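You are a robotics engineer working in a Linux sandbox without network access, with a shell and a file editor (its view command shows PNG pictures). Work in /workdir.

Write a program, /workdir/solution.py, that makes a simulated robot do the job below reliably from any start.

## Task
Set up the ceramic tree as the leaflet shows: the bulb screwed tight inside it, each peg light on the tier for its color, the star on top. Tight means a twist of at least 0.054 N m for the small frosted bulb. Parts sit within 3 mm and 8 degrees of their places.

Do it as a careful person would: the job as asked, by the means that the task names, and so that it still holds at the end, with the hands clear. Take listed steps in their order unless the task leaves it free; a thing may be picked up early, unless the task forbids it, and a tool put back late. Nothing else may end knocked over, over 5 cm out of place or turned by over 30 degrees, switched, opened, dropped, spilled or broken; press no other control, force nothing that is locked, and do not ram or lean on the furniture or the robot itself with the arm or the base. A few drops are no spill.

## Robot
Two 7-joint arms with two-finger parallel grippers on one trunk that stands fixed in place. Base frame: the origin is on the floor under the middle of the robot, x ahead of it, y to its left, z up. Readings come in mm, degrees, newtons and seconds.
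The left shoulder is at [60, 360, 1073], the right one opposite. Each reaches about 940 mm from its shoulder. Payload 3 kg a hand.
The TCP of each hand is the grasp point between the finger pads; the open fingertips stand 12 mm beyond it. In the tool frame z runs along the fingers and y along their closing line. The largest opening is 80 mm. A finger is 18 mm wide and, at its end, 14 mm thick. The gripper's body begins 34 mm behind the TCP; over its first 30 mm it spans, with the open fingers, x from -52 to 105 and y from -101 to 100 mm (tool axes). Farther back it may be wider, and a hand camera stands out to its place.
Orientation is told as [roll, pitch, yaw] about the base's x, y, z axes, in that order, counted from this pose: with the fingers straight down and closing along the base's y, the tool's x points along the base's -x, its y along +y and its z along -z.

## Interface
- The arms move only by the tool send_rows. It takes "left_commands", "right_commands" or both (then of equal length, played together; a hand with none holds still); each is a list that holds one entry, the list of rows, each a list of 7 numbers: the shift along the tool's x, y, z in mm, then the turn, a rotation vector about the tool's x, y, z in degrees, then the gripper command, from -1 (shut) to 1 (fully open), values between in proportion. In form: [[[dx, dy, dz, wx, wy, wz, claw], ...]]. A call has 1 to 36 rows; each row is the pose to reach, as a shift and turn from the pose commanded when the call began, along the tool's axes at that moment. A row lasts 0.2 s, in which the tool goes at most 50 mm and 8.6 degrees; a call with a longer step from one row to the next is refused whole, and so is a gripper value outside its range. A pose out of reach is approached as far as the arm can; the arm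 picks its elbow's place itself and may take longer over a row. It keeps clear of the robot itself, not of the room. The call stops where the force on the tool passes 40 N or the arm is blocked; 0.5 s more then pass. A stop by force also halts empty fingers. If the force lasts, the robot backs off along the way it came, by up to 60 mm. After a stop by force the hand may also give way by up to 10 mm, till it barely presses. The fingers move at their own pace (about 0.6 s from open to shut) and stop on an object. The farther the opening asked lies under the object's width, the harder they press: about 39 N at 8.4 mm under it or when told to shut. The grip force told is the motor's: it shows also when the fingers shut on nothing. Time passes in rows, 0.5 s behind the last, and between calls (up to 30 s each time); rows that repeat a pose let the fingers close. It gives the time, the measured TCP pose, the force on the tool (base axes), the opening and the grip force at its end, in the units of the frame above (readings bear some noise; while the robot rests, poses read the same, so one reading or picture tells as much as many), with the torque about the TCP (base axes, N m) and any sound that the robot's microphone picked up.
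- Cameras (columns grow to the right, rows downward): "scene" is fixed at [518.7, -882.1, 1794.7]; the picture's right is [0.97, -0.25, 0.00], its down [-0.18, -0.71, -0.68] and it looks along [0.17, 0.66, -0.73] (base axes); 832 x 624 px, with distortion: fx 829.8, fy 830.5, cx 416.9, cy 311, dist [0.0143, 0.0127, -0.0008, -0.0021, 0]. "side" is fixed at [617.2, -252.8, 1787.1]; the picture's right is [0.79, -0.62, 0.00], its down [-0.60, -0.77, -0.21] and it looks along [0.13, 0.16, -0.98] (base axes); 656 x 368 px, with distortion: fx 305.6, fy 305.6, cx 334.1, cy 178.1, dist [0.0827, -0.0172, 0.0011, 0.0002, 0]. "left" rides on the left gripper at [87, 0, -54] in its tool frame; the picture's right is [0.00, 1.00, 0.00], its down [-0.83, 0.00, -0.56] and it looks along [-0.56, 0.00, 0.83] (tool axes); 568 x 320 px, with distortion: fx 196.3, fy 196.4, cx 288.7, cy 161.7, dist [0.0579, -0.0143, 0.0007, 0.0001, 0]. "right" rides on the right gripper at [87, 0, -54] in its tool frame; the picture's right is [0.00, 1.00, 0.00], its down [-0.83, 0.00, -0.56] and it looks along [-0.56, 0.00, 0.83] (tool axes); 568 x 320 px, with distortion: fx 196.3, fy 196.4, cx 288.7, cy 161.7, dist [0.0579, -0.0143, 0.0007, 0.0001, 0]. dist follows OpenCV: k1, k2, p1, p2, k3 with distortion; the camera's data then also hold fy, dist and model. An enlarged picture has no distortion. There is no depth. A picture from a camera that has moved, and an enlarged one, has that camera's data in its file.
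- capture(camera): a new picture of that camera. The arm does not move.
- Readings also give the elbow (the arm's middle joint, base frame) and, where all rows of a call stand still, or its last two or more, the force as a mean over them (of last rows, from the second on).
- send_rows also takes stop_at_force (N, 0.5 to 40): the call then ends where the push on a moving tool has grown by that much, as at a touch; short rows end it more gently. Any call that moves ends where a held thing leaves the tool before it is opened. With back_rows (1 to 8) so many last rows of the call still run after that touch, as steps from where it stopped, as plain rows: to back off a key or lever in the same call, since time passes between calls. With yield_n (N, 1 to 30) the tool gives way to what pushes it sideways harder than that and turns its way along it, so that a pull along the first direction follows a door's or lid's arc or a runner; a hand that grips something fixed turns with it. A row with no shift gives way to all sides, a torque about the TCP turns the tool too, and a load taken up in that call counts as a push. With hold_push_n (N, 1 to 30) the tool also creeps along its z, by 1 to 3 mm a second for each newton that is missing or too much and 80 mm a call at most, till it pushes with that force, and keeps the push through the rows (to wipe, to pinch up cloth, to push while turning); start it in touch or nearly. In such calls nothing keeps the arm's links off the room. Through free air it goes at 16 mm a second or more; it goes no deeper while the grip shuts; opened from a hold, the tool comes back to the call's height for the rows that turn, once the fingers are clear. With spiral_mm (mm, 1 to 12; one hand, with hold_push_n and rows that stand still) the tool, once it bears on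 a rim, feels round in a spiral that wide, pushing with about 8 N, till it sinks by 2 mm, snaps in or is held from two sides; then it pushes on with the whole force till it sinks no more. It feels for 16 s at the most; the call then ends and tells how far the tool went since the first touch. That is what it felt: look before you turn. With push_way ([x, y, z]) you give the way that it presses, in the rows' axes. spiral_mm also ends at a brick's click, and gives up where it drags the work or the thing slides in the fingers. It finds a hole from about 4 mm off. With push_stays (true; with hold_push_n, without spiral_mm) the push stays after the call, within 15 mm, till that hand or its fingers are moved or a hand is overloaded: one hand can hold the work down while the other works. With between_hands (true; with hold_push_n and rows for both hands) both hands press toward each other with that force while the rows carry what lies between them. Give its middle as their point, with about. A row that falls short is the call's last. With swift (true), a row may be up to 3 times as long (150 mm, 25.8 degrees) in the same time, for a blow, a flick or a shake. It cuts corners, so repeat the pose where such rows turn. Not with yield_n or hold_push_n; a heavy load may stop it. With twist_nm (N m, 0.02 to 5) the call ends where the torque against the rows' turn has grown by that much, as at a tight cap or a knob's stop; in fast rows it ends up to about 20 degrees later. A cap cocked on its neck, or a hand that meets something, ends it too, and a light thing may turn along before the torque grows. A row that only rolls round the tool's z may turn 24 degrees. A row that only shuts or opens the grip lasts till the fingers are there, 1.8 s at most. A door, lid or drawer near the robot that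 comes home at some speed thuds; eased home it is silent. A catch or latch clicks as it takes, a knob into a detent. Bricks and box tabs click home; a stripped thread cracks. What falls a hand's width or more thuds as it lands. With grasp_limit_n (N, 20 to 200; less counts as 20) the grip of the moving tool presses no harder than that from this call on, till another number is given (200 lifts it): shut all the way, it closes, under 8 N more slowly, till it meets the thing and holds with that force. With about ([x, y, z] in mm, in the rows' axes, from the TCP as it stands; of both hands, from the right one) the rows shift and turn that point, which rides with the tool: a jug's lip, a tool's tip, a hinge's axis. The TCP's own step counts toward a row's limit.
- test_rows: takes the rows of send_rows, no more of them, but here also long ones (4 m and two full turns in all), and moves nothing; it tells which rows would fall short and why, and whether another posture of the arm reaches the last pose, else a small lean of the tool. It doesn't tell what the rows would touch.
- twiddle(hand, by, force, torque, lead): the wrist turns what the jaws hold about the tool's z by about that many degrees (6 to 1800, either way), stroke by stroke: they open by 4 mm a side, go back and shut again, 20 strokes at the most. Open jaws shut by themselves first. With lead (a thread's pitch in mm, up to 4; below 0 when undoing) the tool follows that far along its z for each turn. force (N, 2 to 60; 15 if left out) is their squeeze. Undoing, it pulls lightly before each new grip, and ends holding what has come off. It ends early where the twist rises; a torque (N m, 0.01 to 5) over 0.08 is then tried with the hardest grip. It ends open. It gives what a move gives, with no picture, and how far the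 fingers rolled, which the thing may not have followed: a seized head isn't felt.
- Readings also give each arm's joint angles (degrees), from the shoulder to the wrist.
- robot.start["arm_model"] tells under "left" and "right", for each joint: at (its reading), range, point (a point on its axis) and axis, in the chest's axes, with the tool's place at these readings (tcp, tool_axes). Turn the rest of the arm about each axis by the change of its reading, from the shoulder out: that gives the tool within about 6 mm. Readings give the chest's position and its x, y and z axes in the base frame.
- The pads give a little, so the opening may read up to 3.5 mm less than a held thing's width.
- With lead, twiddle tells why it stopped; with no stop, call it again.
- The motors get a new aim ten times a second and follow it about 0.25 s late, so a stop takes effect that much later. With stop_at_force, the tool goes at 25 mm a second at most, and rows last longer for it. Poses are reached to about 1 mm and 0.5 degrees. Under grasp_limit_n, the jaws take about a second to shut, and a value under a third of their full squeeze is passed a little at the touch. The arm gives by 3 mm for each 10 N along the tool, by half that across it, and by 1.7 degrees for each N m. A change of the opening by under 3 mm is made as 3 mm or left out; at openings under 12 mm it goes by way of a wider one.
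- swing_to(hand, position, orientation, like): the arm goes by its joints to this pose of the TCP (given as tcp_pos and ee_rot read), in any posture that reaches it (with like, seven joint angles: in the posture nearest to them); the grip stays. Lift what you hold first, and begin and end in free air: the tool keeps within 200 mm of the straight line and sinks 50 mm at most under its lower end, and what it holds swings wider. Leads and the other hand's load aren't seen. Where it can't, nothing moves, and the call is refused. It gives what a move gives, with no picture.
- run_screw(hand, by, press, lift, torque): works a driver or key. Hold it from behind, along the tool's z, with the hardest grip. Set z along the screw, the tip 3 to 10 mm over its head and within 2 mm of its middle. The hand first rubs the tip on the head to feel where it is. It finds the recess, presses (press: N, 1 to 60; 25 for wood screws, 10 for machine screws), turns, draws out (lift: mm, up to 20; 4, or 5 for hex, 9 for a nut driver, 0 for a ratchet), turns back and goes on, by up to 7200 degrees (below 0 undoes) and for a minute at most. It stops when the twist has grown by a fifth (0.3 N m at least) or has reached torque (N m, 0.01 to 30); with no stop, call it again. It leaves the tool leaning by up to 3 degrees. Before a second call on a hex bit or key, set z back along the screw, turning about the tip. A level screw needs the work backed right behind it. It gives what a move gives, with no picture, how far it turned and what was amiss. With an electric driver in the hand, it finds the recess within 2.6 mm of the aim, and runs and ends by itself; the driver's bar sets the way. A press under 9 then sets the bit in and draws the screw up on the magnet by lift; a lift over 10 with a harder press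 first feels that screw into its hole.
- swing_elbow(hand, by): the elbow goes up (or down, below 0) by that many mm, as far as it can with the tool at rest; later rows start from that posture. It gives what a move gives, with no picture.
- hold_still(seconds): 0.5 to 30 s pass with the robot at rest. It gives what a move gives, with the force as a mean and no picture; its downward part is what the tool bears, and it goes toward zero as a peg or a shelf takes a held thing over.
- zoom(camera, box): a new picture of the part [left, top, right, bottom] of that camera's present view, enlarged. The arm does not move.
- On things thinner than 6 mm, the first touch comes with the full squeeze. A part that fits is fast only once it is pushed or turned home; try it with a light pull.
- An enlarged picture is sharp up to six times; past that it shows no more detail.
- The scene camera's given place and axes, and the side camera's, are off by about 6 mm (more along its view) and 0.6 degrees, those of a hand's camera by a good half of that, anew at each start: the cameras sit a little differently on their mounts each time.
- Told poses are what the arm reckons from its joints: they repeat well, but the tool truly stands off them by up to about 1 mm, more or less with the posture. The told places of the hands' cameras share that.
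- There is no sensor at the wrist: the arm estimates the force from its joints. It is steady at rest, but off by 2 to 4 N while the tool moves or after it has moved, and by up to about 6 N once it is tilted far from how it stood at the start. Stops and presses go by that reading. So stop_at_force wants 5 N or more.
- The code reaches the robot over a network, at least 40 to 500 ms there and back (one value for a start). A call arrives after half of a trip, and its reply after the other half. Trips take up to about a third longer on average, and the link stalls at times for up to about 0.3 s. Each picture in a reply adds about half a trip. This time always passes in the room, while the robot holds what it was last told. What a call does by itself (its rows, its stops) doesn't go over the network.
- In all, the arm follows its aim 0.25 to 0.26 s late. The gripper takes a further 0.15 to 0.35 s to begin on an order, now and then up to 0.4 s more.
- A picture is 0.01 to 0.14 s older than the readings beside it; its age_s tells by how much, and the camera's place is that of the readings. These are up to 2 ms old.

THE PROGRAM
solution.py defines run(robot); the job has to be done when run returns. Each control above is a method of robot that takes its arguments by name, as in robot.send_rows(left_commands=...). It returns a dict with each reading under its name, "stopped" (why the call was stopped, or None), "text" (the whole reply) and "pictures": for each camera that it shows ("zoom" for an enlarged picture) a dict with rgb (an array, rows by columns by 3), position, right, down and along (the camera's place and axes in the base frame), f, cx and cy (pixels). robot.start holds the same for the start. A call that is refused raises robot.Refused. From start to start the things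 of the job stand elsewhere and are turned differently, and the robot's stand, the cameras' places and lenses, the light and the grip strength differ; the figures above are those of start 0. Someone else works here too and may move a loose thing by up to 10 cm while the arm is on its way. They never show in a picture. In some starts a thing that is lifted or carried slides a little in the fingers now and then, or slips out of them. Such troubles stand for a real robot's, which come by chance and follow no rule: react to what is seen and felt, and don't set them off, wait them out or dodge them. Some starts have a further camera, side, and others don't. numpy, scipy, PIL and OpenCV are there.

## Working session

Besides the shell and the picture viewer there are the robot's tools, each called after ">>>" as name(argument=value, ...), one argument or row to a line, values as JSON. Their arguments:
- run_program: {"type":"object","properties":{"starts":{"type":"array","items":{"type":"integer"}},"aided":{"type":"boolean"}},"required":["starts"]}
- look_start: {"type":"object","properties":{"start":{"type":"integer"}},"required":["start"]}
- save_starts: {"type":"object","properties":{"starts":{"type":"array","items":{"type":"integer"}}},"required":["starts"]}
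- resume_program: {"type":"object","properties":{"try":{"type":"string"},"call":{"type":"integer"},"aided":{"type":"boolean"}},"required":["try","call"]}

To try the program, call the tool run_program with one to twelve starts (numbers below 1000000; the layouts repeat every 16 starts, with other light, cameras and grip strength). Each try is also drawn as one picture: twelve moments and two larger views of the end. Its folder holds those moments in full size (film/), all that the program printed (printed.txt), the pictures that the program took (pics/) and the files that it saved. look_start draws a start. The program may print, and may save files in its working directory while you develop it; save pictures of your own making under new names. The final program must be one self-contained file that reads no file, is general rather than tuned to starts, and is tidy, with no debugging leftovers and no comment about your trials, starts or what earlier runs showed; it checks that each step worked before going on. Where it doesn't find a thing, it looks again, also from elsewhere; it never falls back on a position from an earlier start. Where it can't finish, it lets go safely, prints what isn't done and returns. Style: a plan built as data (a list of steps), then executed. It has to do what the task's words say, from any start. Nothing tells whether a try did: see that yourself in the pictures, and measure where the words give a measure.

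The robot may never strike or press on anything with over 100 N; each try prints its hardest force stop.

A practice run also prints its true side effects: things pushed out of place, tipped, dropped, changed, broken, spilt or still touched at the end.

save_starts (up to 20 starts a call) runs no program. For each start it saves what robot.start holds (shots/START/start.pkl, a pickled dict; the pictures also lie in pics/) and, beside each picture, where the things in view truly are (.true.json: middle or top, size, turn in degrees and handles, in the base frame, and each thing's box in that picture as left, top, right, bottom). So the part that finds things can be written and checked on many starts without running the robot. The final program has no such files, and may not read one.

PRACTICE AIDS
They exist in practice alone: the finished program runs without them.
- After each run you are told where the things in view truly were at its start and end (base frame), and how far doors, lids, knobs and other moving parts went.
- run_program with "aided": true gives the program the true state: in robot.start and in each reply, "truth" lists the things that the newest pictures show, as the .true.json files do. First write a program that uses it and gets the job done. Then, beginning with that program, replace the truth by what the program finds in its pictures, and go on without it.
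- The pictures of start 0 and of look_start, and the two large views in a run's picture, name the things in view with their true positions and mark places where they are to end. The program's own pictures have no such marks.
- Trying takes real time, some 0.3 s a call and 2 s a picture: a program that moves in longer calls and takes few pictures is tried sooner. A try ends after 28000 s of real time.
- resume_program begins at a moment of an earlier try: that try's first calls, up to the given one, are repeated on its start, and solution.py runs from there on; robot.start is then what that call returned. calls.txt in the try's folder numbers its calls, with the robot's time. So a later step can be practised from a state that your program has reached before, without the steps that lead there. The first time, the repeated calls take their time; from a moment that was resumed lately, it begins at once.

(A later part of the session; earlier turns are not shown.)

View /workdir/tmp/m.png

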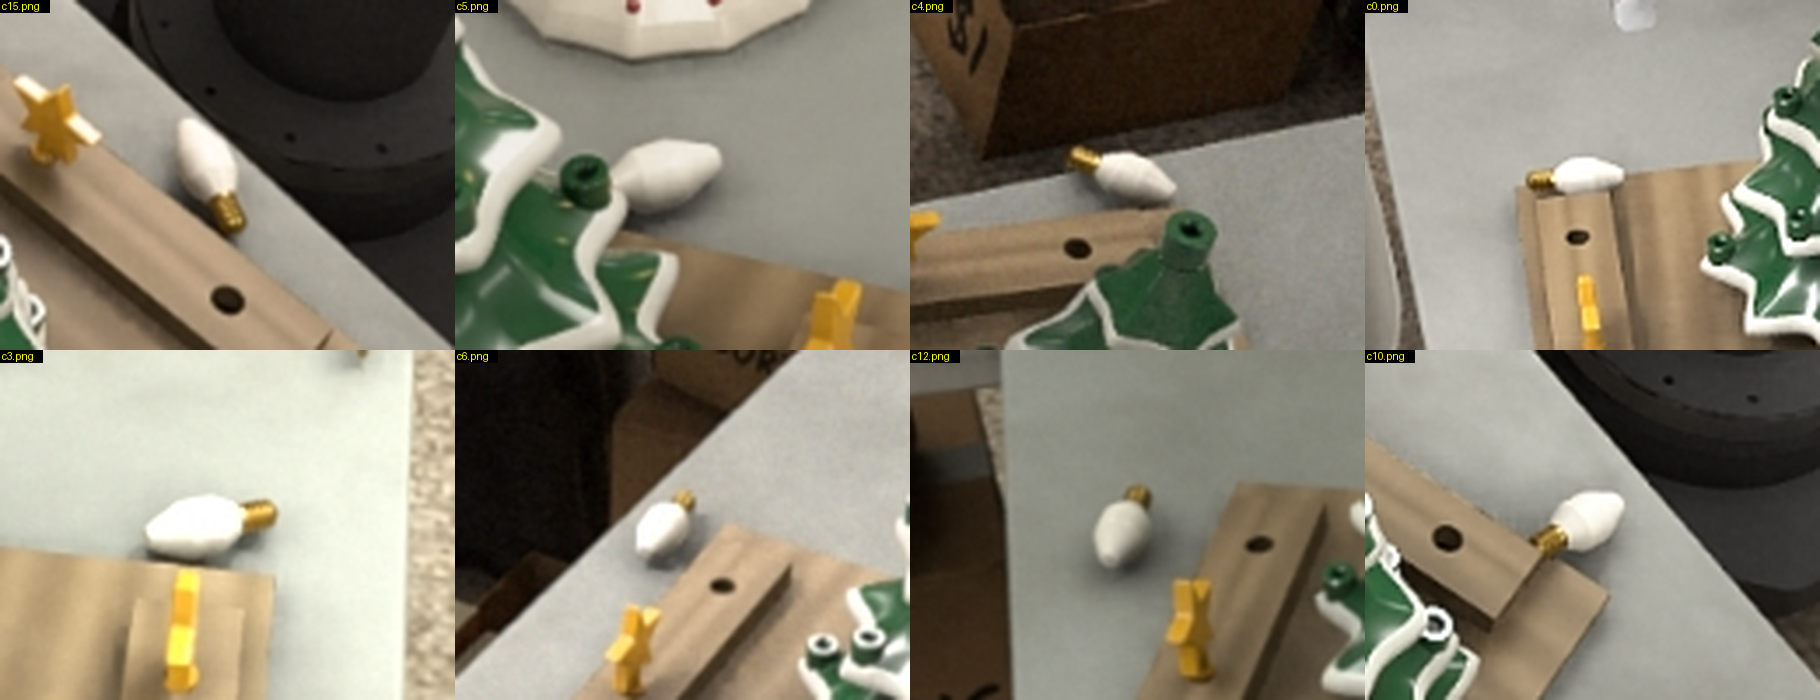

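```bash
cd /workdir && wc -l src/*.py && cat src/a_geometry.py
```

```text
  268 src/a_geometry.py
  242 src/b_vision.py
  214 src/c_search.py
  164 src/d_arms.py
  184 src/e_plan.py
  256 src/f_scene.py
  435 src/g_job.py
 1763 total
"""Sets up the ceramic tree: bulb into the stand, tree on the stand, peg lights by colour, star on top.

Everything is found with the two hand cameras.  Lengths are in mm, angles in degrees, poses are 4 x 4 matrices.
"""
import itertools
from contextlib import contextmanager, suppress
from dataclasses import dataclass

import cv2
import numpy as np
from numpy.linalg import inv, norm
from scipy import ndimage
from scipy.spatial import cKDTree
from scipy.spatial.distance import cdist
from scipy.spatial.transform import Rotation


# ------------------------------------------------------------------------------------------------ geometry

UP = np.array([0.0, 0.0, 1.0])
FINGERS_DOWN = np.diag([-1.0, 1.0, -1.0, 1.0])


def frame(position=(0, 0, 0), roll=0.0, pitch=0.0, yaw=0.0):
    pose = np.eye(4)
    pose[:3, :3] = Rotation.from_euler("xyz", [roll, pitch, yaw], degrees=True).as_matrix()
    pose[:3, 3] = position
    return pose


def tool_frame(position, orientation=(0, 0, 0)):
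    """The tool pose for a position and an orientation as the robot tells them."""
    return frame(position, *orientation) @ FINGERS_DOWN


def orientation_of(tool):
    return Rotation.from_matrix((tool @ FINGERS_DOWN)[..., :3, :3]).as_euler("xyz", degrees=True)


def place_of(pose):
    return pose[..., :3, 3]


def axis_of(pose):
    return pose[..., :3, 2]


def tilt_of(pose):
    return np.degrees(np.arccos(np.clip(pose[..., 2, 2], -1, 1)))


def yaw_of(pose):
    return bearing(pose[..., :3, 0])


def bearing(vector):
    return np.degrees(np.arctan2(vector[..., 1], vector[..., 0]))


def wrapped(angle, period=360.0):
    return (angle + period / 2) % period - period / 2


def unit(vectors):
    return vectors / np.maximum(norm(vectors, axis=-1, keepdims=True), 1e-9)


def carry(pose, points):
    """Points given in the frame `pose`, told in the frame that `pose` is given in."""
    return np.asarray(points, float) @ np.swapaxes(pose[..., :3, :3], -1, -2) + (
        place_of(pose) if pose.ndim == 2 else place_of(pose)[..., None, :])


def shifted(pose, offset):
    pose = pose.copy()
    pose[..., :3, 3] += offset
    return pose


def backed(tools, back=0.0, rise=0.0):
    """Tool poses drawn back along the fingers and raised."""
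    return shifted(tools, rise * UP - back * axis_of(tools))


def elevation(vector):
    return np.degrees(np.arcsin(unit(vector)[..., 2]))


def lattice(*spans):
    """All points of a grid; each span is (half width, step)."""
    return np.array(list(itertools.product(*(np.arange(-half, half + 0.01, step) for half, step in spans))))


SPINS = np.array([frame(yaw=angle) for angle in range(0, 360, 15)])


def ring(radius, height, count, phase=0.0):
    angles = np.radians(phase + np.arange(count) * 360 / count)
    return np.c_[radius * np.cos(angles), radius * np.sin(angles), np.full(count, float(height))]


def lathe(*profile):
    """The points of a round piece with the given (height, radius) profile."""
    return np.vstack([ring(radius, height, 24) for height, radius in profile])


def block(low, high):
    return np.array(list(itertools.product(*zip(low, high))), float)


def balls_at(points, radius):
    points = np.atleast_2d(points)
    return np.c_[points, np.broadcast_to(radius, len(points))]


def ball_ring(radius, height, size):
    return balls_at(ring(radius, height, int(np.ceil(2 * np.pi * radius / size))), size)


def lowest_point(poses, balls):
    return np.min(carry(poses, balls[:, :3])[..., 2] - balls[:, 3], axis=-1)


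def ball_row(*profile):
    return np.array([[0, 0, height, radius] for height, radius in profile], float)


# ------------------------------------------------------------------------------------------------ the kit

@dataclass
class Shape:
    """A part in its own frame: the origin is at its foot, z runs up its axis."""
    pieces: list    # (colour, points of a convex piece): what it looks like
    cores: list     # (colour, balls inside it): what to search for
    balls: np.ndarray   # balls that fill it: what to keep clear of
    middle: float   # the height of its thickest place
    sunk: float     # up to this height it may be hidden when it stands


@dataclass
class Tier:
    """A white star-shaped rim of the tree with the holes that stand on its tips."""
    colour: str
    holes: int
    tips: int
    phase: float
    tip_radius: float
    notch_radius: float
    height: float
    hole_radius: float
    hole_height: float

    def rim(self, angles):
        """The line where the green glaze meets the white rim."""
        from_tip = np.abs(wrapped(angles - self.phase, 360 / self.tips)) * self.tips / 180
        share = np.interp(from_tip, np.linspace(0, 1, 6), [1, 0.78, 0.49, 0.232, 0.058, 0])
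        radius = self.notch_radius + share * (self.tip_radius - self.notch_radius)
        turn = np.radians(angles)
        return np.c_[radius * np.cos(turn), radius * np.sin(turn), np.full(len(turn), self.height)]

    def mouths(self):
        return ring(self.hole_radius, self.hole_height, self.holes, self.phase)


TIERS = [
    Tier("red", 5, 10, 54, 83.6, 66.9, 29.1, 78.2, 37.4),
    Tier("yellow", 4, 8, 45, 63.7, 50.9, 75.0, 58.0, 83.7),
    Tier("blue", 3, 6, 30, 44.8, 35.7, 118.9, 39.1, 127.7),
    Tier("star", 1, 6, 30, 25.7, 21.5, 159.9, 0.0, 196.7),
]
PEG_COLOURS = ("red", "yellow", "blue")
STEM = 11.0             # how deep a peg or the star sinks into its hole
TREE_SEAT = 34.0        # the tree's foot above the stand's
SOCKET_TOP = 48.0
BULB_LOOSE = 42.0       # the bulb's foot above the stand's before and after it is screwed in
BULB_HOME = 34.0
BULB_LEAD = 2.6
BULB_TWIST = 0.054
STAND_DOTS = 12
BOARD_LOW, BOARD_HIGH = 9.0, 22.5


def peg_shape(colour):
    balls = ball_row((2.4, 2.4), (6, 2.4), (9.5, 2.4), (15, 5.6), (18, 5.9), (22, 5.8), (26, 5.0), (30, 4.2),
                     (34, 2.6), (37.5, 1.4))
    stem = lathe((0, 1.4), (1, 2.4), (11, 2.4))
    body = lathe((11, 4.9), (14, 5.8), (22, 5.9), (30.5, 4.3), (39, 0.9))
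    return Shape([(colour, stem), (colour, body)], [(colour, balls[1:9] * [1, 1, 1, 0.85])], balls, 19.0, 11.5)


def bulb_shape():
    base = ball_row((5, 5), (8.5, 5.7), (12, 5.7))
    glass = ball_row((20, 7), (26, 10), (31, 11), (36, 10.7), (42, 8), (48, 5))
    pieces = [("brass", lathe((0, 2.5), (3.5, 5.7), (15.5, 5.7))),
              ("white", lathe((16, 5.8), (25, 11), (37, 11), (52.5, 4.5)))]
    cores = [("white", glass * [1, 1, 1, 0.7]), ("brass", base * [1, 1, 1, 0.6])]
    return Shape(pieces, cores, np.vstack([base, glass]), 31.0, 16.5)


def star_shape():
    middle = np.array([0, 0, 37.6])
    tips, notches = ring(22, 0, 5, 90)[:, [0, 2, 1]], ring(10, 0, 5, 54)[:, [0, 2, 1]]
    arms = [middle + np.array([tips[k], notches[k], notches[(k + 1) % 5], [0, 0, 0]]) for k in range(5)]
    pieces = [("yellow", np.vstack([arm + [0, 4, 0], arm - [0, 4, 0]])) for arm in arms]
    pieces += [("yellow", lathe(*profile)) for profile in
               ([(0, 1.4), (1, 2.4), (11, 2.4)], [(11, 6), (14, 6)], [(14, 4), (28, 4)])]
    inner = balls_at(middle + np.vstack([tips * 0.3, tips * 0.6]), 4.0)
    balls = np.vstack([inner, balls_at(middle + tips * 0.85, 4.0), ball_row((5, 2.4), (13, 6), (20, 4), (26, 4))])
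    return Shape(pieces, [("yellow", np.vstack([ball_row((37.6, 4)), inner]) * [1, 1, 1, 0.7])], balls, 37.6, 14.5)


def stand_shape():
    pieces = [("black", lathe((34, 11), (SOCKET_TOP, 11))), ("", lathe((0, 66), (12, 66), (42.5, 44.5)))]
    cores = [("black", ball_row((41, 6))), ("white", balls_at(ring(41, 42, 10), 1.5))]
    balls = [ball_ring(*row) for row in
             ((59, 7, 7), (42, 9, 9), (24, 9, 9), (6, 9, 9), (50, 18, 8),
             (41.2, 31, 4), (41.2, 39, 3.5), (31, 27, 7), (19, 27, 7), (6, 43, 5))]
    return Shape(pieces, cores, np.vstack(balls), 41.0, 0.0)


def tree_shape():
    pieces, balls = [], []
    for tier, above in zip(TIERS, [66.0, 110.0, 152.0, 185.0]):
        rim = tier.rim(tier.phase + np.arange(tier.tips * 8) * 45 / tier.tips)
        pieces.append(("", np.vstack([rim, rim * [1.05, 1.05, 1] - 7 * UP, ring(tier.notch_radius / 2, above, 12)])))
        balls.append(balls_at(rim - 4 * UP, 4.5))
        balls += [balls_at(rim[::2] * [share, share, 1] + rise * UP, 6.0) for share, rise in ((0.8, 4), (0.62, 15))]
        if tier.hole_radius:
            balls += [balls_at(tier.mouths() - sink * UP, 6.5) for sink in (5, 9)]
    pieces += [("", lathe((0, 36.5), (25, 36.5))), ("", lathe((184, 9), (197, 9)))]
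    balls += [ball_ring(30, 8, 7), ball_ring(5, 193, 4), ball_row((187, 9))]
    return Shape(pieces, [], np.vstack(balls), 80.0, 0.0)


SHAPES = {**{colour: peg_shape(colour) for colour in PEG_COLOURS},
          "bulb": bulb_shape(), "star": star_shape(), "stand": stand_shape(), "tree": tree_shape()}


@dataclass(eq=False)
class Part:
    kind: str
    pose: np.ndarray
    base: "Part" = None     # the part that it has been set into

    @property
    def shape(self):
        return SHAPES[self.kind]

    @property
    def middle(self):
        return carry(self.pose, self.shape.middle * UP)

    @property
    def upright(self):
        return tilt_of(self.pose) < 12

    def balls(self):
        return balls_at(carry(self.pose, self.shape.balls[:, :3]), self.shape.balls[:, 3])

    def lowest(self):
        return lowest_point(self.pose, self.shape.balls)

    def hulls(self):
        return [carry(self.pose, points) for _, points in self.shape.pieces]


def hulls_of(parts):
    return [hull for part in parts for hull in part.hulls()]
```

```bash
cd /workdir && cat src/b_vision.py
```

```text
# ------------------------------------------------------------------------------------------------ pictures

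class View:
    """An undistorted picture with the pose of its camera (x right, y down, z along) and of the tool."""

    def __init__(self, picture, camera, tool, gain, opening, load=()):
        self.rgb = picture["rgb"].astype(np.float32) * gain
        self.f, self.centre = picture["f"], np.array([picture["cx"], picture["cy"]]) - 0.5
        self.camera, self.tool, self.opening, self.load = camera, tool, opening, list(load)
        self.size = self.rgb.shape[:2]
        self.cache = {}

    @property
    def eye(self):
        return place_of(self.camera)

    def project(self, points):
        local = (points - self.eye) @ self.camera[:3, :3]
        return local[..., :2] / np.maximum(local[..., 2:], 1.0) * self.f + self.centre

    def scale(self, points):
        """Pixels per mm at these points."""
        return self.f / np.maximum((points - self.eye) @ self.camera[:3, 2], 1.0)

    def rays(self, pixels):
        return np.c_[(pixels - self.centre) / self.f, np.ones(len(pixels))] @ self.camera[:3, :3].T

    @staticmethod
    def sample(image, pixels):
        return ndimage.map_coordinates(image, [pixels[..., 1], pixels[..., 0]], np.float32, order=1, cval=np.nan)

    def stencil(self, hulls, grow=0):
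        """Where these convex pieces lie in the picture."""
        mask = np.zeros(self.size, np.uint8)
        for points in hulls:
            pixels = np.clip(self.project(points), -8000, 8000)
            cv2.fillConvexPoly(mask, cv2.convexHull(np.round(pixels * 8).astype(np.int32)), 1, shift=3)
        return cv2.dilate(mask, np.ones((2 * grow + 1,) * 2, np.uint8))

    def fingers(self):
        inner = self.opening / 2
        boxes = [((-9, inner + 1, -6), (9, inner + 14, 10)), ((-11, inner + 9, -34), (11, inner + 26, -6))]
        return [carry(self.tool, block(low, high) * [1, side, 1]) for low, high in boxes for side in (-1, 1)]

    def contrast(self, colour):
        """A picture that is bright where things have this colour."""
        if colour not in self.cache:
            self.cache[colour] = self.rgb @ np.array(CONTRASTS[colour], np.float32)
        return self.cache[colour]

    def mask(self, colour):
        if "masks" not in self.cache:
            self.cache["masks"] = colour_masks(self.rgb)
        return self.cache["masks"][colour]

    def thickness(self, colour):
        """For each pixel, how deep it lies inside a patch of this colour."""
        if (colour, "thickness") not in self.cache:
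            mask = cv2.morphologyEx(self.mask(colour).astype(np.uint8), cv2.MORPH_CLOSE, np.ones((3, 3), np.uint8))
            if colour != "white":
                mask = ndimage.binary_fill_holes(mask).astype(np.uint8)
            self.cache[colour, "thickness"] = cv2.distanceTransform(mask, cv2.DIST_L2, 5)
        return self.cache[colour, "thickness"]


CONTRASTS = {"red": (1, -0.8, -0.2), "yellow": (0.5, 0.5, -1), "brass": (0.6, 0.4, -1), "blue": (-0.8, -0.2, 1),
             "white": (0.2, 0.3, 0.5), "black": (-0.3, -0.4, -0.3), "rim": (1, -0.6, 0.6)}


def table_colour(rgb):
    """The commonest near-grey colour of a picture."""
    pixels = rgb.reshape(-1, 3)
    top = pixels.max(1)
    return np.median(pixels[top - pixels.min(1) <= 0.2 * top], axis=0)


def colour_masks(rgb):
    """Colour classes of a picture whose gain makes the table grey, at a level near 1."""
    hue, saturation, value = cv2.split(cv2.cvtColor(cv2.GaussianBlur(rgb, (0, 0), 0.7), cv2.COLOR_RGB2HSV))
    pale = saturation < 0.13
    level = np.clip(np.median(value[pale]), 0.7, 1.3) if pale.any() else 1.0

    def near(middle, width):
        return np.abs(wrapped(hue - middle)) < width

    return {"red": near(357, 15) & (saturation > 0.42) & (value > 0.25),
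            "yellow": (near(47, 11) & (saturation > 0.55) | near(51, 9) & (saturation > 0.38)) & (value > 0.4),
            "brass": near(44, 12) & (saturation > 0.5) | near(48, 8) & (saturation > 0.33),
            "blue": near(225, 22) & (saturation > 0.38) & (value > 0.25),
            "green": near(140, 35) & (saturation > 0.25),
            "wood": near(31, 11) & (saturation > 0.22) & (saturation < 0.65),
            "white": (saturation < 0.2) & (value > 1.14 * level),
            "black": (value < 0.62 * level) & (saturation < 0.4),
            "table": (saturation < 0.1) & (np.abs(value / level - 0.95) < 0.35)}


# ------------------------------------------------------------------------------------------------ fitting

def line_edges(view, colour, points, along, inward):
    """Edge samples on a line; `inward` points to the side that has the colour."""
    pixels = view.project(points)
    normals = unit(view.project(points + along) - pixels)[:, ::-1] * [1, -1]
    normals *= -np.sign(np.sum((view.project(points + inward) - pixels) * normals, axis=1))[:, None]
    return colour, points, normals


def outline_edges(view, part, ignored, above=-1.0):
    """Edge samples along the outline of a part, from a height above its foot on."""
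    hulls = part.hulls()
    own = view.stencil([hull for (colour, _), hull in zip(part.shape.pieces, hulls) if colour])
    for (colour, _), hull in zip(part.shape.pieces, hulls):
        if not colour:
            continue
        pixels = view.project(hull)
        corners = cv2.convexHull(pixels.astype(np.float32), returnPoints=False)[:, 0]
        corners = np.r_[corners, corners[0]]
        sides = np.diff(pixels[corners], axis=0)
        run = np.r_[0, np.cumsum(norm(sides, axis=1))]
        stations = np.linspace(0, run[-1], int(np.clip(run[-1] / 2, 8, 120)), endpoint=False)
        points = np.transpose([np.interp(stations, run, values) for values in hull[corners].T])
        normals = unit(sides[np.searchsorted(run, stations, "right") - 1])[:, ::-1] * [1, -1]
        seen = view.sample(own | ignored, view.project(points) + 2.5 * normals) == 0
        seen &= (points - place_of(part.pose)) @ axis_of(part.pose) > above
        yield colour, points[seen], normals[seen]


def rim_edges(view, tree, ignored):
    """Edge samples along the visible stretches of the tree's rims."""
    posts = [carry(tree.pose, mouth + lathe((-11, 7.5), (1, 7.5))) for tier in TIERS[:3] for mouth in tier.mouths()]
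    hidden = ignored | view.stencil(posts)
    for tier, hull in reversed(list(zip(TIERS, tree.hulls()))):
        angles = np.linspace(0.3, 360.3, tier.tips * 22, endpoint=False)
        points = carry(tree.pose, tier.rim(angles))
        along = unit(carry(tree.pose, tier.rim(angles + 0.2)) - points)
        outward, up = np.cross(along, axis_of(tree.pose)), axis_of(tree.pose)
        seen = np.sum((outward + up) * unit(view.eye - points), axis=1) > 0.4
        seen &= view.sample(hidden, view.project(points)) == 0
        yield line_edges(view, "rim", points[seen], along[seen], (outward - up)[seen])
        hidden = hidden | view.stencil([hull], 2)


PAD_LINES = [((8.75, 3, 9.82), (8.75, 8, 9.82), (0, 0, -1)), ((8.75, 9.15, -4), (8.75, 9.15, 8), (0, -1, 0)),
             ((7, 7.64, -5.8), (-7, 7.64, -5.8), (0, -1, 0)), ((-8.75, 2, -5.18), (-8.75, 7, -5.18), (0, 0, 1))]


def pad_edges(view, tool):
    """Edge samples along the black finger pads."""
    for (start, end, inward), side in itertools.product(PAD_LINES, (-1, 1)):
        mirror = np.array([1, side, 1])
        points = carry(tool, (np.linspace(start, end, 16) + [0, view.opening / 2, 0]) * mirror)
        yield line_edges(view, "black", points, unit(points[1] - points[0]), tool[:3, :3] @ (inward * mirror))


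def trace(view, colour, points, normals, reach):
    """For each edge sample, the plane through the eye in which the nearest strong edge lies, and its strength."""
    pixels = view.project(points)
    span = np.ceil(max(2.0, reach * np.median(view.scale(points))))
    steps = np.arange(-span - 1.5, span + 1.6, 0.5)
    profile = view.sample(view.contrast(colour), pixels[:, None] + normals[:, None] * steps[:, None])
    fall, steps = np.nan_to_num(profile[:, :-4] - profile[:, 4:]), steps[2:-2]
    best = np.clip(np.argmax(fall * (1 - 0.4 * (steps / steps[-1]) ** 2), axis=1), 1, len(steps) - 2)
    before, peak, after = (fall[np.arange(len(best)), best + k] for k in (-1, 0, 1))
    offset = steps[best] + np.clip((before - after) / np.minimum(before - 2 * peak + after, -1e-6), -2, 2) / 4
    across = np.sum(((pixels - view.centre) + normals * offset[:, None]) * normals, axis=1) / view.f
    planes = unit(np.c_[normals, -across]) @ view.camera[:3, :3].T
    return planes, np.clip(peak / 0.08 - 0.5, 0, 1)


def fit_edges(views, edges, guess, pivot, play, reach, axes):
    """Moves a pose till its edges lie on those of the pictures.

    `play` holds the expected errors of the guess: three shifts and three turns about `pivot`, along `axes`.
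    Returns the pose and the share of the edge samples that agree with it.
    """
    spread = np.r_[play[:3], np.radians(play[3:]), 0.5]
    change, pose, agreed = np.zeros(7), guess, 0.0
    for reach in np.geomspace(reach, 0.8, 5):
        found = [(points, *trace(view, colour, points, normals, reach), np.tile(view.eye, (len(points), 1)),
                  1 / view.scale(points))
                 for view in views for colour, points, normals in edges(view, pose) if len(points)]
        if not found:
            return guess, 0.0
        points, planes, strength, eyes, pixel = (np.concatenate(column) for column in zip(*found))
        local = carry(inv(pose), points)
        noise = np.hypot(0.1, 0.4 * pixel)
        for _ in range(4):
            points = carry(pose, local)
            miss = np.sum(planes * (points - eyes), axis=1) + change[6] * pixel
            arms = points - pivot - axes @ change[:3]
            slope = np.c_[planes @ axes, np.cross(arms, planes) @ axes, pixel] * spread
            weight = strength / (1 + (miss / np.maximum(reach / 3, noise)) ** 2) / noise ** 2
            weight *= min(1.0, 40 * len(views) / len(miss))
            change += spread * np.linalg.solve(slope.T @ (slope * weight[:, None]) + np.eye(7),
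                                               -slope.T @ (weight * miss) - change / np.maximum(spread, 1e-9))
            motion = frame(pivot + axes @ change[:3])
            motion[:3, :3] = Rotation.from_rotvec(axes @ change[3:6]).as_matrix()
            pose = motion @ shifted(guess, -pivot)
        agreed = np.mean(strength * (np.abs(miss) < 3 * noise))
    return pose, agreed


def edges_of(part, views, others=(), held=False):
    """The function that gives the part's edges in a view at a pose; a stem that may be sunk in a hole is left out."""
    def in_the_way(view):
        nearer = [other for other in others if other not in (part, part.base) and (
            other.kind == part.kind or other.base is part or view.scale(other.middle) > view.scale(part.middle))]
        return view.stencil(hulls_of(nearer) + view.fingers() + ([] if held else view.load), 2)

    ignored = {view: in_the_way(view) for view in views}
    if part.kind == "tree":
        return lambda view, pose: rim_edges(view, Part("tree", pose), ignored[view])
    above = part.shape.sunk if part.upright and not held else -1.0
    return lambda view, pose: outline_edges(view, Part(part.kind, pose), ignored[view], above)


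def fit_part(views, part, play, reach, others=(), held=False, axes=None):
    """The part's pose as the pictures show it, and how well they agree; `play` is along the part's own axes."""
    return fit_edges(views, edges_of(part, views, others, held), part.pose, part.middle, np.array(play, float),
                     reach, part.pose[:3, :3] if axes is None else axes)


def best_shift(views, edges, pose, offsets, gap):
    """Of the given shifts of a pose, the one whose edges meet the most contrast: (score, shifted pose)."""
    score = np.zeros(len(offsets))
    for view in views:
        for colour, points, normals in edges(view, pose):
            pixels, image = view.project(points + offsets[:, None]), view.contrast(colour)
            step = normals * gap * view.scale(points)[:, None]
            fall = view.sample(image, pixels - step) - view.sample(image, pixels + step)
            score += np.tanh(np.nan_to_num(fall) / 0.6).sum(1)
    return score.max(), shifted(pose, offsets[np.argmax(score)])


def true_mount(view):
    """The camera's pose on the tool, from where the picture shows the finger pads, and how well they agree."""
    sight = unit(place_of(view.tool) - view.eye)
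    axes = np.array([view.tool[:3, 1], np.cross(sight, view.tool[:3, 1]), sight])
    _, tool = best_shift([view], pad_edges, view.tool, lattice((9, 0.6), (9, 0.6), (12, 2)) @ axes, 0.6)
    tool, agreed = fit_edges([view], pad_edges, tool, view.eye, np.array([3, 3, 3, 0.22, 0.22, 0.22]), 1.5, axes.T)
    return inv(tool) @ view.camera, agreed
```

```bash
cd /workdir && cat src/c_search.py src/d_arms.py
```

```text
# ------------------------------------------------------------------------------------------------ searching

LOOKS_LIKE = {"yellow": ("yellow", "star", "bulb"), "brass": ("yellow", "star"), "white": ("stand", "tree"),
              "red": ("red",), "blue": ("blue",), "black": ("tree",)}


class Evidence:
    """What some pictures tell about new parts, given the parts that are known already."""

    def __init__(self, views, known):
        self.views = views
        self.stencils = [(part.kind, view, view.stencil(part.hulls(), 2)) for part in known for view in views]
        self.stencils += [("fingers", view, view.stencil(view.fingers(), 3)) for view in views]

    def covered(self, view, kinds=None):
        layers = [mask for kind, owner, mask in self.stencils if owner is view and (kinds is None or kind in kinds)]
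        return np.max(layers, axis=0) if layers else np.zeros(view.size, np.uint8)

    def support(self, colour, balls):
        """How fully the balls lie in patches of the colour (0 to 1), and in how many pictures that could be told."""
        total, count = np.zeros(balls.shape[:-1]), np.zeros(balls.shape[:-1])
        for view in self.views:
            pixels = view.project(balls[..., :3])
            fill = view.sample(view.thickness(colour), pixels) / view.scale(balls[..., :3]) / balls[..., 3]
            telling = view.sample(self.covered(view, LOOKS_LIKE[colour]), pixels) == 0
            telling &= (view.sample(self.covered(view), pixels) == 0) | (fill > 0.3)
            total += np.where(telling, np.minimum(fill, 1), 0)
            count += telling
        return total, count

    def score(self, shape, poses):
        """How well the shape at each of the poses is borne out (0 to 1)."""
        scores = []
        for colour, cores in shape.cores:
            centres = carry(poses, cores[:, :3])
            balls = np.concatenate([centres, np.broadcast_to(cores[:, 3:], centres.shape[:-1] + (1,))], axis=-1)
            total, count = (values.mean(-1) for values in self.support(colour, balls))
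            scores.append(total / (np.maximum(count, min(2, len(self.views))) + 0.15))
        return np.min(scores, axis=0)

    def seeds(self, shape, heights):
        """Places where the thickest spot of such a shape may be."""
        colour, cores = shape.cores[0]
        radius, places = cores[:, 3].max(), []
        for view in self.views:
            thickness = view.thickness(colour)
            crest = (thickness > 0.93 * ndimage.maximum_filter(thickness, 5)) & (thickness > 1.5)
            rows, columns = np.nonzero(crest & (self.covered(view, LOOKS_LIKE[colour]) == 0))
            _, chosen = np.unique(rows // 3 * 10000 + columns // 3, return_index=True)
            rows, columns = rows[chosen], columns[chosen]
            rays = view.rays(np.c_[columns, rows])
            points = view.eye + rays[:, None] * ((heights - view.eye[2]) / rays[:, 2:])[..., None]
            size = thickness[rows, columns][:, None] / view.scale(points) / radius
            places.append(points[(size > 0.55) & (size < 2.4) & (rays[:, 2:] < 0)])
        places = np.vstack(places)
        total, count = self.support(colour, balls_at(places, radius))
        merit = total / (np.maximum(count, 2) + 0.5)
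        order = np.argsort(-merit)
        order = order[merit[order] > 0.4]
        _, chosen = np.unique(np.round(places[order] / 3), axis=0, return_index=True)
        return places[order[np.sort(chosen)]]


def attitudes(kind):
    """The ways a part may stand or lie, each with a small handicap if it is an unusual one."""
    if kind == "stand":
        return np.eye(4)[None], np.zeros(1)
    spins = range(0, 180, 15) if kind == "star" else [0]
    options = [(frame(yaw=spin), 0.0) for spin in spins]
    for tilt, handicap in ((30, 0.1), (60, 0.1), (90, 0.03), (105, 0.05)):
        options += [(frame(pitch=tilt, yaw=way) @ frame(yaw=90), handicap) for way in range(0, 360, 15)]
    poses, handicaps = zip(*options)
    return np.array(poses), np.array(handicaps)


def search(kind, count, views, known, floors):
    """Up to `count` parts of this kind in the pictures that rest between the two heights in `floors`."""
    shape, found = SHAPES[kind], []
    turns, handicaps = attitudes(kind)
    turns = turns @ frame(-shape.middle * UP)
    drops = lowest_point(turns, shape.balls)
    heights = np.arange(floors[0] - drops.max(), floors[1] - drops.min(), 1.5)
    while len(found) < count:
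        evidence = Evidence(views, known + found)
        seeds = evidence.seeds(shape, heights)[:16000 // len(turns)]
        rests = seeds[:, 2:] + drops
        seed, turn = np.nonzero((rests > floors[0]) & (rests < floors[1]))
        if not len(seed):
            break
        poses = shifted(turns[turn], seeds[seed])
        scores = evidence.score(shape, poses) - handicaps[turn]
        if scores.max() < 0.5:
            break
        part = Part(kind, poses[np.argmax(scores)])
        lean = 0 if part.upright else 12
        part.pose, _ = fit_part(views, part, (4, 4, 4, lean, lean, 12 * (kind == "star")), 3.5, known + found)
        found.append(part)
    return found


def hole_darkness(views, tree):
    """How dark the places of the tree's holes are against the glaze round them."""
    total = 0.0
    for view, tier in itertools.product(views, TIERS[:3]):
        mouths = carry(tree, tier.mouths())
        mouths = mouths[np.sum(unit(mouths - place_of(tree) - tier.hole_height * UP) * unit(view.eye - mouths), 1) > -0.1]
        light = view.rgb[..., 1]
        inside = view.sample(light, view.project(mouths[:, None] + ring(1, -1, 4))).mean(1)
        around = view.sample(light, view.project(mouths[:, None] + ring(5.3, 0, 10)))
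        total += np.nansum(np.clip(1 - inside / (np.sort(around, axis=1)[:, 2] + 0.01), 0, 0.5))
    return total


def search_tree(views, foot_heights, known):
    """The tree, found by its green body and then by its rims; None if the pictures don't show it."""
    eyes = np.mean([view.eye for view in views], axis=0)
    spots = lattice((500, 10), (700, 10), (0, 1)) + [eyes[0] + 200, eyes[1], np.mean(foot_heights)]
    body = np.vstack([ring(45, 45, 6), ring(30, 90, 5), ring(15, 135, 4), [[0, 0, 175]]])
    seen = np.array([view.sample(cv2.blur(view.mask("green").astype(np.float32), (15, 15)),
                                 view.project(spots[:, None] + body)) for view in views])
    green = np.nansum(seen, axis=(0, 2)) / (np.isfinite(seen).sum((0, 2)) + len(body))
    if green.max() < 0.2:
        return None
    spot = spots[green > 0.9 * green.max()].mean(0)
    views = [views[k] for k in np.argsort(-np.nansum(seen[:, np.argmax(green)], axis=1))[:3]]
    offsets = np.vstack([lattice((24, 3), (24, 3), (0, 1)) + (height - spot[2]) * UP for height in foot_heights])

    def edges(view, pose):
        for colour, points, normals in rim_edges(view, Part("tree", pose), np.zeros(view.size, np.uint8)):
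            yield colour, points[::3], normals[::3]

    _, pose = max((best_shift(views, edges, frame(spot, yaw=yaw), offsets, 2.5) for yaw in range(0, 180, 5)),
                  key=lambda result: result[0])
    pose, agreed = fit_part(views, Part("tree", pose), (4, 4, 4, 0, 0, 4), 3.5, known)
    pose = max((pose, pose @ frame(yaw=180)), key=lambda option: hole_darkness(views, option))
    return Part("tree", pose) if agreed > 0.45 else None


def dots_turn(views, stand):
    """The stand's pose, turned so that one of its red dots lies on its x axis."""
    def redness(turn):
        dots = carry(stand, ring(55.3, 20, STAND_DOTS, turn))
        return sum(np.nansum(view.sample(view.contrast("red"), view.project(dots)).clip(0, 0.4)) for view in views)

    return stand @ frame(yaw=max(np.arange(0, 360 / STAND_DOTS, 0.5), key=redness))


class Ground:
    """The table top and the wooden boards on it, from what the pictures show between the parts."""
    CELL = 2.0

    def __init__(self, views, parts, height):
        self.height = height
        middles = np.array([part.middle for part in parts])
        self.far_end = max(np.max(part.balls()[:, 0]) for part in parts) + 30
        self.corner = middles[:, :2].min(0) - 220
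        counts = ((middles[:, :2].max(0) + 220 - self.corner) / self.CELL).astype(int)
        cells = self.corner + self.CELL * np.stack(np.mgrid[:counts[0], :counts[1]], axis=-1)
        evidence = Evidence(views, parts)

        def share(colour, rise):
            points = np.dstack([cells, np.full(counts, height + rise)])
            votes = np.array([view.sample(np.where(evidence.covered(view), np.nan, view.mask(colour)),
                                          view.project(points)) for view in views])
            told = np.isfinite(votes).sum(0)
            return np.where(told > 0, np.nansum(votes, axis=0) / np.maximum(told, 1), np.nan)

        self.top = self.outline(share("table", 0) > 0.6)
        self.boards = []
        wood = ndimage.binary_opening(share("wood", BOARD_LOW) > 0.7, iterations=2) & (self.top > 3)
        labels, count = ndimage.label(wood)
        for label in range(1, count + 1):
            if np.sum(labels == label) * self.CELL ** 2 > 12000:
                self.add_board(cells[labels == label], parts)
        self.wood = np.vstack([np.zeros((1, 4))] + [self.board_balls(*board) for board in self.boards])

    def balls(self):
        return self.wood + [0, 0, self.height, 0]

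    def outline(self, bare):
        """For each cell, how far it lies inside the table's edge."""
        labels, _ = ndimage.label(ndimage.binary_opening(bare, iterations=4))
        largest = labels == np.argmax(np.bincount(labels[labels > 0]))
        top = cv2.fillConvexPoly(np.zeros(bare.shape, np.uint8), cv2.convexHull(cv2.findNonZero(np.uint8(largest))), 1)
        return ndimage.distance_transform_edt(np.pad(top, 1))[1:-1, 1:-1] * self.CELL

    def add_board(self, cells, parts):
        """A flat board with its raised piece: the star's block on the tree's board, else the pegs' block."""
        middle, size, turn = cv2.minAreaRect(cells.astype(np.float32))
        pose = frame([*middle, 0], yaw=turn + (90 if size[0] < size[1] else 0))
        half = np.array([max(size), min(size)]) / 2 + 1
        self.boards.append((pose, half, BOARD_LOW))
        stars = [carry(inv(pose), part.middle) for part in parts if part.kind == "star"]
        if stars and np.all(np.abs(stars[0][:2]) < half):
            self.boards.append((pose @ frame([np.sign(stars[0][0]) * (half[0] - 31), 0, 0]), (21, 83), BOARD_HIGH))
        else:
            self.boards.append((pose, half - 13, BOARD_HIGH))

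    @staticmethod
    def board_balls(pose, half, top):
        def grid(inset, step):
            spans = [np.linspace(inset - side, side - inset, int(2 * side / step) + 2) for side in half]
            return np.array([(x, y, top - inset) for x in spans[0] for y in spans[1]])

        edge = grid(2, 3.0)
        edge = edge[np.any(np.abs(edge[:, :2]) > np.array(half) - 2.1, axis=1)]
        return np.vstack([balls_at(carry(pose, edge), 2.6), balls_at(carry(pose, grid(8, 8.0)), 8.5)])

    def inside(self, points):
        """How far the points lie inside the table's edge."""
        cells = (np.atleast_2d(points)[:, :2] - self.corner) / self.CELL
        return ndimage.map_coordinates(self.top, cells.T, order=1)


# ------------------------------------------------------------------------------------------------ arms

UPPER_ARM, FOREARM, WRIST_OFFSET, HAND_LENGTH = 326.6, 392.7, 88.0, 207.0
WIDE_BOX = [133, 34, 445, 210]      # the part of a hand's picture that shows the table but not the fingers
FINGER_BOX = [194, 196, 384, 303]   # the part that shows the fingers


class Trouble(Exception):
    """Something did not go as planned."""


def camera_of(picture):
    camera = frame(picture["position"])
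    camera[:3, :3] = Rotation.from_matrix(np.transpose([picture[way] for way in ("right", "down", "along")])).as_matrix()
    return camera


class Hand:
    """One arm with its gripper and camera."""

    def __init__(self, robot, name):
        self.robot, self.name, self.side = robot, name, 1 if name == "left" else -1
        self.shoulder = np.add(robot.start["chest position"], robot.start["arm_model"][name]["point"][1])
        self.home = tool_frame(self.shoulder + [430, 90 * self.side, 30])
        self.note(robot.start)
        self.lens = robot.start["pictures"][name]
        self.told_mount = self.mount = inv(self.tool) @ camera_of(self.lens)
        self.gain = self.home_joints = None
        self.opening = min(self.width, 80.0)
        self.grip = Grip(np.eye(4), 0, air=50)
        self.load = self.grasp = self.source = None

    def note(self, reply):
        self.reply = reply
        self.tool = tool_frame(self.reading("tcp_pos"), self.reading("ee_rot"))
        self.width = float(self.reading("width"))

    def reading(self, name):
        return np.array(self.reply[f"{self.name}_{name}"], float)

    def call(self, control, **arguments):
        try:
            reply = getattr(self.robot, control)(**arguments)
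        except self.robot.Refused as refusal:
            raise Trouble(f"{control} was refused: {refusal}") from refusal
        if "clock" in reply:
            self.note(reply)
        return reply

    def joints(self, tools):
        """Roughly where the wrist and the elbow are for these tool poses."""
        along = axis_of(tools)
        flange = place_of(tools) - HAND_LENGTH * along - self.shoulder
        wrist = flange - WRIST_OFFSET * unit(flange - along * np.sum(flange * along, -1, keepdims=True))
        span, line = norm(wrist, axis=-1, keepdims=True), unit(wrist)
        run = (UPPER_ARM ** 2 - FOREARM ** 2 + span ** 2) / (2 * span)
        elbow = line * run + unit(UP - line * line[..., 2:]) * np.sqrt(np.maximum(UPPER_ARM ** 2 - run ** 2, 0))
        return self.shoulder + wrist, self.shoulder + elbow

    def middle_yaw(self, tools):
        """The yaw at which the last joint is in the middle of its range."""
        return bearing(place_of(tools) - self.shoulder) - 45 * self.side

    def roll(self, tools):
        return wrapped(bearing(-tools[..., :3, 0]) - self.middle_yaw(tools))

    def strain(self, tools):
        """How awkward these poses are for the arm: near 0 at ease, infinite out of reach."""
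        wrist, elbow = self.joints(tools)
        span, roll = norm(wrist - self.shoulder, axis=-1), np.abs(self.roll(tools))
        forward = np.sum(axis_of(tools) * unit((wrist - self.shoulder) * [1, 1, 0]), axis=-1)
        bend = elevation(wrist - elbow) + np.degrees(np.arctan2(-axis_of(tools)[..., 2], forward)) - 12
        cost = np.maximum(span - 680, 0) / 40 + (roll / 150) ** 4 + np.maximum(5 - bend, 0) / 50
        return np.where((span < 710) & (roll < 152) & (bend > -24), cost, np.inf)

    def path(self, stops, step, turn):
        """Poses on eased straight legs from the first stop through the others, at most `step` and `turn` apart."""
        stops = np.array(stops)
        values = np.c_[place_of(stops), orientation_of(stops)[:, :2], self.middle_yaw(stops) + self.roll(stops)]
        legs = []
        for start, end in zip(values, values[1:]):
            count = int(1.5 * max(norm(end[:3] - start[:3]) / step, norm(end[3:] - start[3:]) / turn)) + 1
            share = np.arange(1, count + 1)[:, None] / count
            legs.append(start + (end - start) * share ** 2 * (3 - 2 * share))
        values = np.vstack(legs)
        poses = shifted(np.tile(np.eye(4), (len(values), 1, 1)), values[:, :3])
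        poses[:, :3, :3] = Rotation.from_euler("xyz", values[:, 3:], degrees=True).as_matrix()
        return poses @ FINGERS_DOWN

    def rows(self, poses):
        relative = inv(self.tool) @ np.array(poses)
        turns = Rotation.from_matrix(relative[:, :3, :3]).as_rotvec(degrees=True)
        for before, turn in zip(turns, turns[1:]):
            if norm(turn - before) > 180:
                turn -= 360 * unit(turn)
        return np.c_[place_of(relative), turns, np.full(len(turns), self.opening / 40 - 1)]

    def send(self, rows, control="send_rows", **options):
        return self.call(control, **{f"{self.name}_commands": [np.asarray(rows, float).tolist()]}, **options)

    def can_follow(self, stops):
        poses = self.path([self.tool, *stops], 60, 25)
        rows = self.rows(poses)[np.unique(np.linspace(0, len(poses) - 1, 36).round().astype(int))]
        with suppress(Trouble):
            return f"{self.name} hand would fall short" not in self.send(rows, "test_rows")
        return True

    def move(self, *stops, speed=40.0, rest=2, **options):
        """Goes through the stops at up to `speed` mm a row; a stop asked for by an option is no trouble."""
        poses = [*self.path([self.tool, *stops], speed, 8.0), *[stops[-1]] * rest]
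        while poses:
            rows = self.rows(poses[:36])
            rows = rows[np.cumsum(norm(rows[:, 3:6], axis=1) > 170) == 0]
            stopped = self.send(rows, **options)["stopped"]
            if self.load and self.width < 3:
                raise Trouble(f"the {self.load.kind} part slipped out of the fingers")
            if stopped and options:
                return
            if stopped or norm(place_of(self.tool) - place_of(poses[len(rows) - 1])) > 5:
                raise Trouble(f"the {self.name} arm fell short ({stopped})")
            poses = poses[len(rows):]

    def set_fingers(self, opening, **options):
        self.opening = opening
        self.send(self.rows([self.tool] * 4), **options)

    def ease_posture(self):
        """At home: brings the joints back to how they first stood there."""
        joints = self.reading("joint angles")
        if self.home_joints is None:
            self.home_joints = joints
        elif np.abs(joints - self.home_joints).max() > 15:
            self.call("swing_to", hand=self.name, position=place_of(self.home).tolist(), orientation=[0, 0, 0],
                      like=self.home_joints.tolist())

    def zoom(self, box):
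        picture = self.call("zoom", camera=self.name, box=[int(round(side)) for side in box])["pictures"]["zoom"]
        self.tool = camera_of(picture) @ inv(self.told_mount)
        if self.gain is None:
            self.gain = 1 / table_colour(picture["rgb"].astype(np.float32))
        load = Part(self.load.kind, self.tool @ self.grasp).hulls() if self.load else []
        return View(picture, self.tool @ self.mount, self.tool, self.gain, self.width, load)

    def look(self, points, margin):
        """An enlarged picture that shows these points and `margin` mm round them."""
        local = carry(inv(self.tool @ self.mount), points)
        scale = self.lens["f"] / np.maximum(local[:, 2:], 30)
        pixels = local[:, :2] * scale + [self.lens["cx"], self.lens["cy"]]
        low, high = (pixels - margin * scale).min(0), (pixels + margin * scale).max(0)
        size = np.array(self.lens["rgb"].shape[1::-1])
        half = size * np.clip(np.max((high - low) / size), 1 / 6, 1) / 2
        middle = np.clip((low + high) / 2, half, size - half)
        return self.zoom([*(middle - half), *(middle + half)])

    def calibrate(self):
        """Finds how the camera truly sits on the gripper, and tells whether that worked."""
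        if self.gain is None:
            self.zoom(WIDE_BOX)
        mount, agreed = true_mount(self.zoom(FINGER_BOX))
        if agreed > 0.6:
            self.mount = mount
        return agreed > 0.6
```

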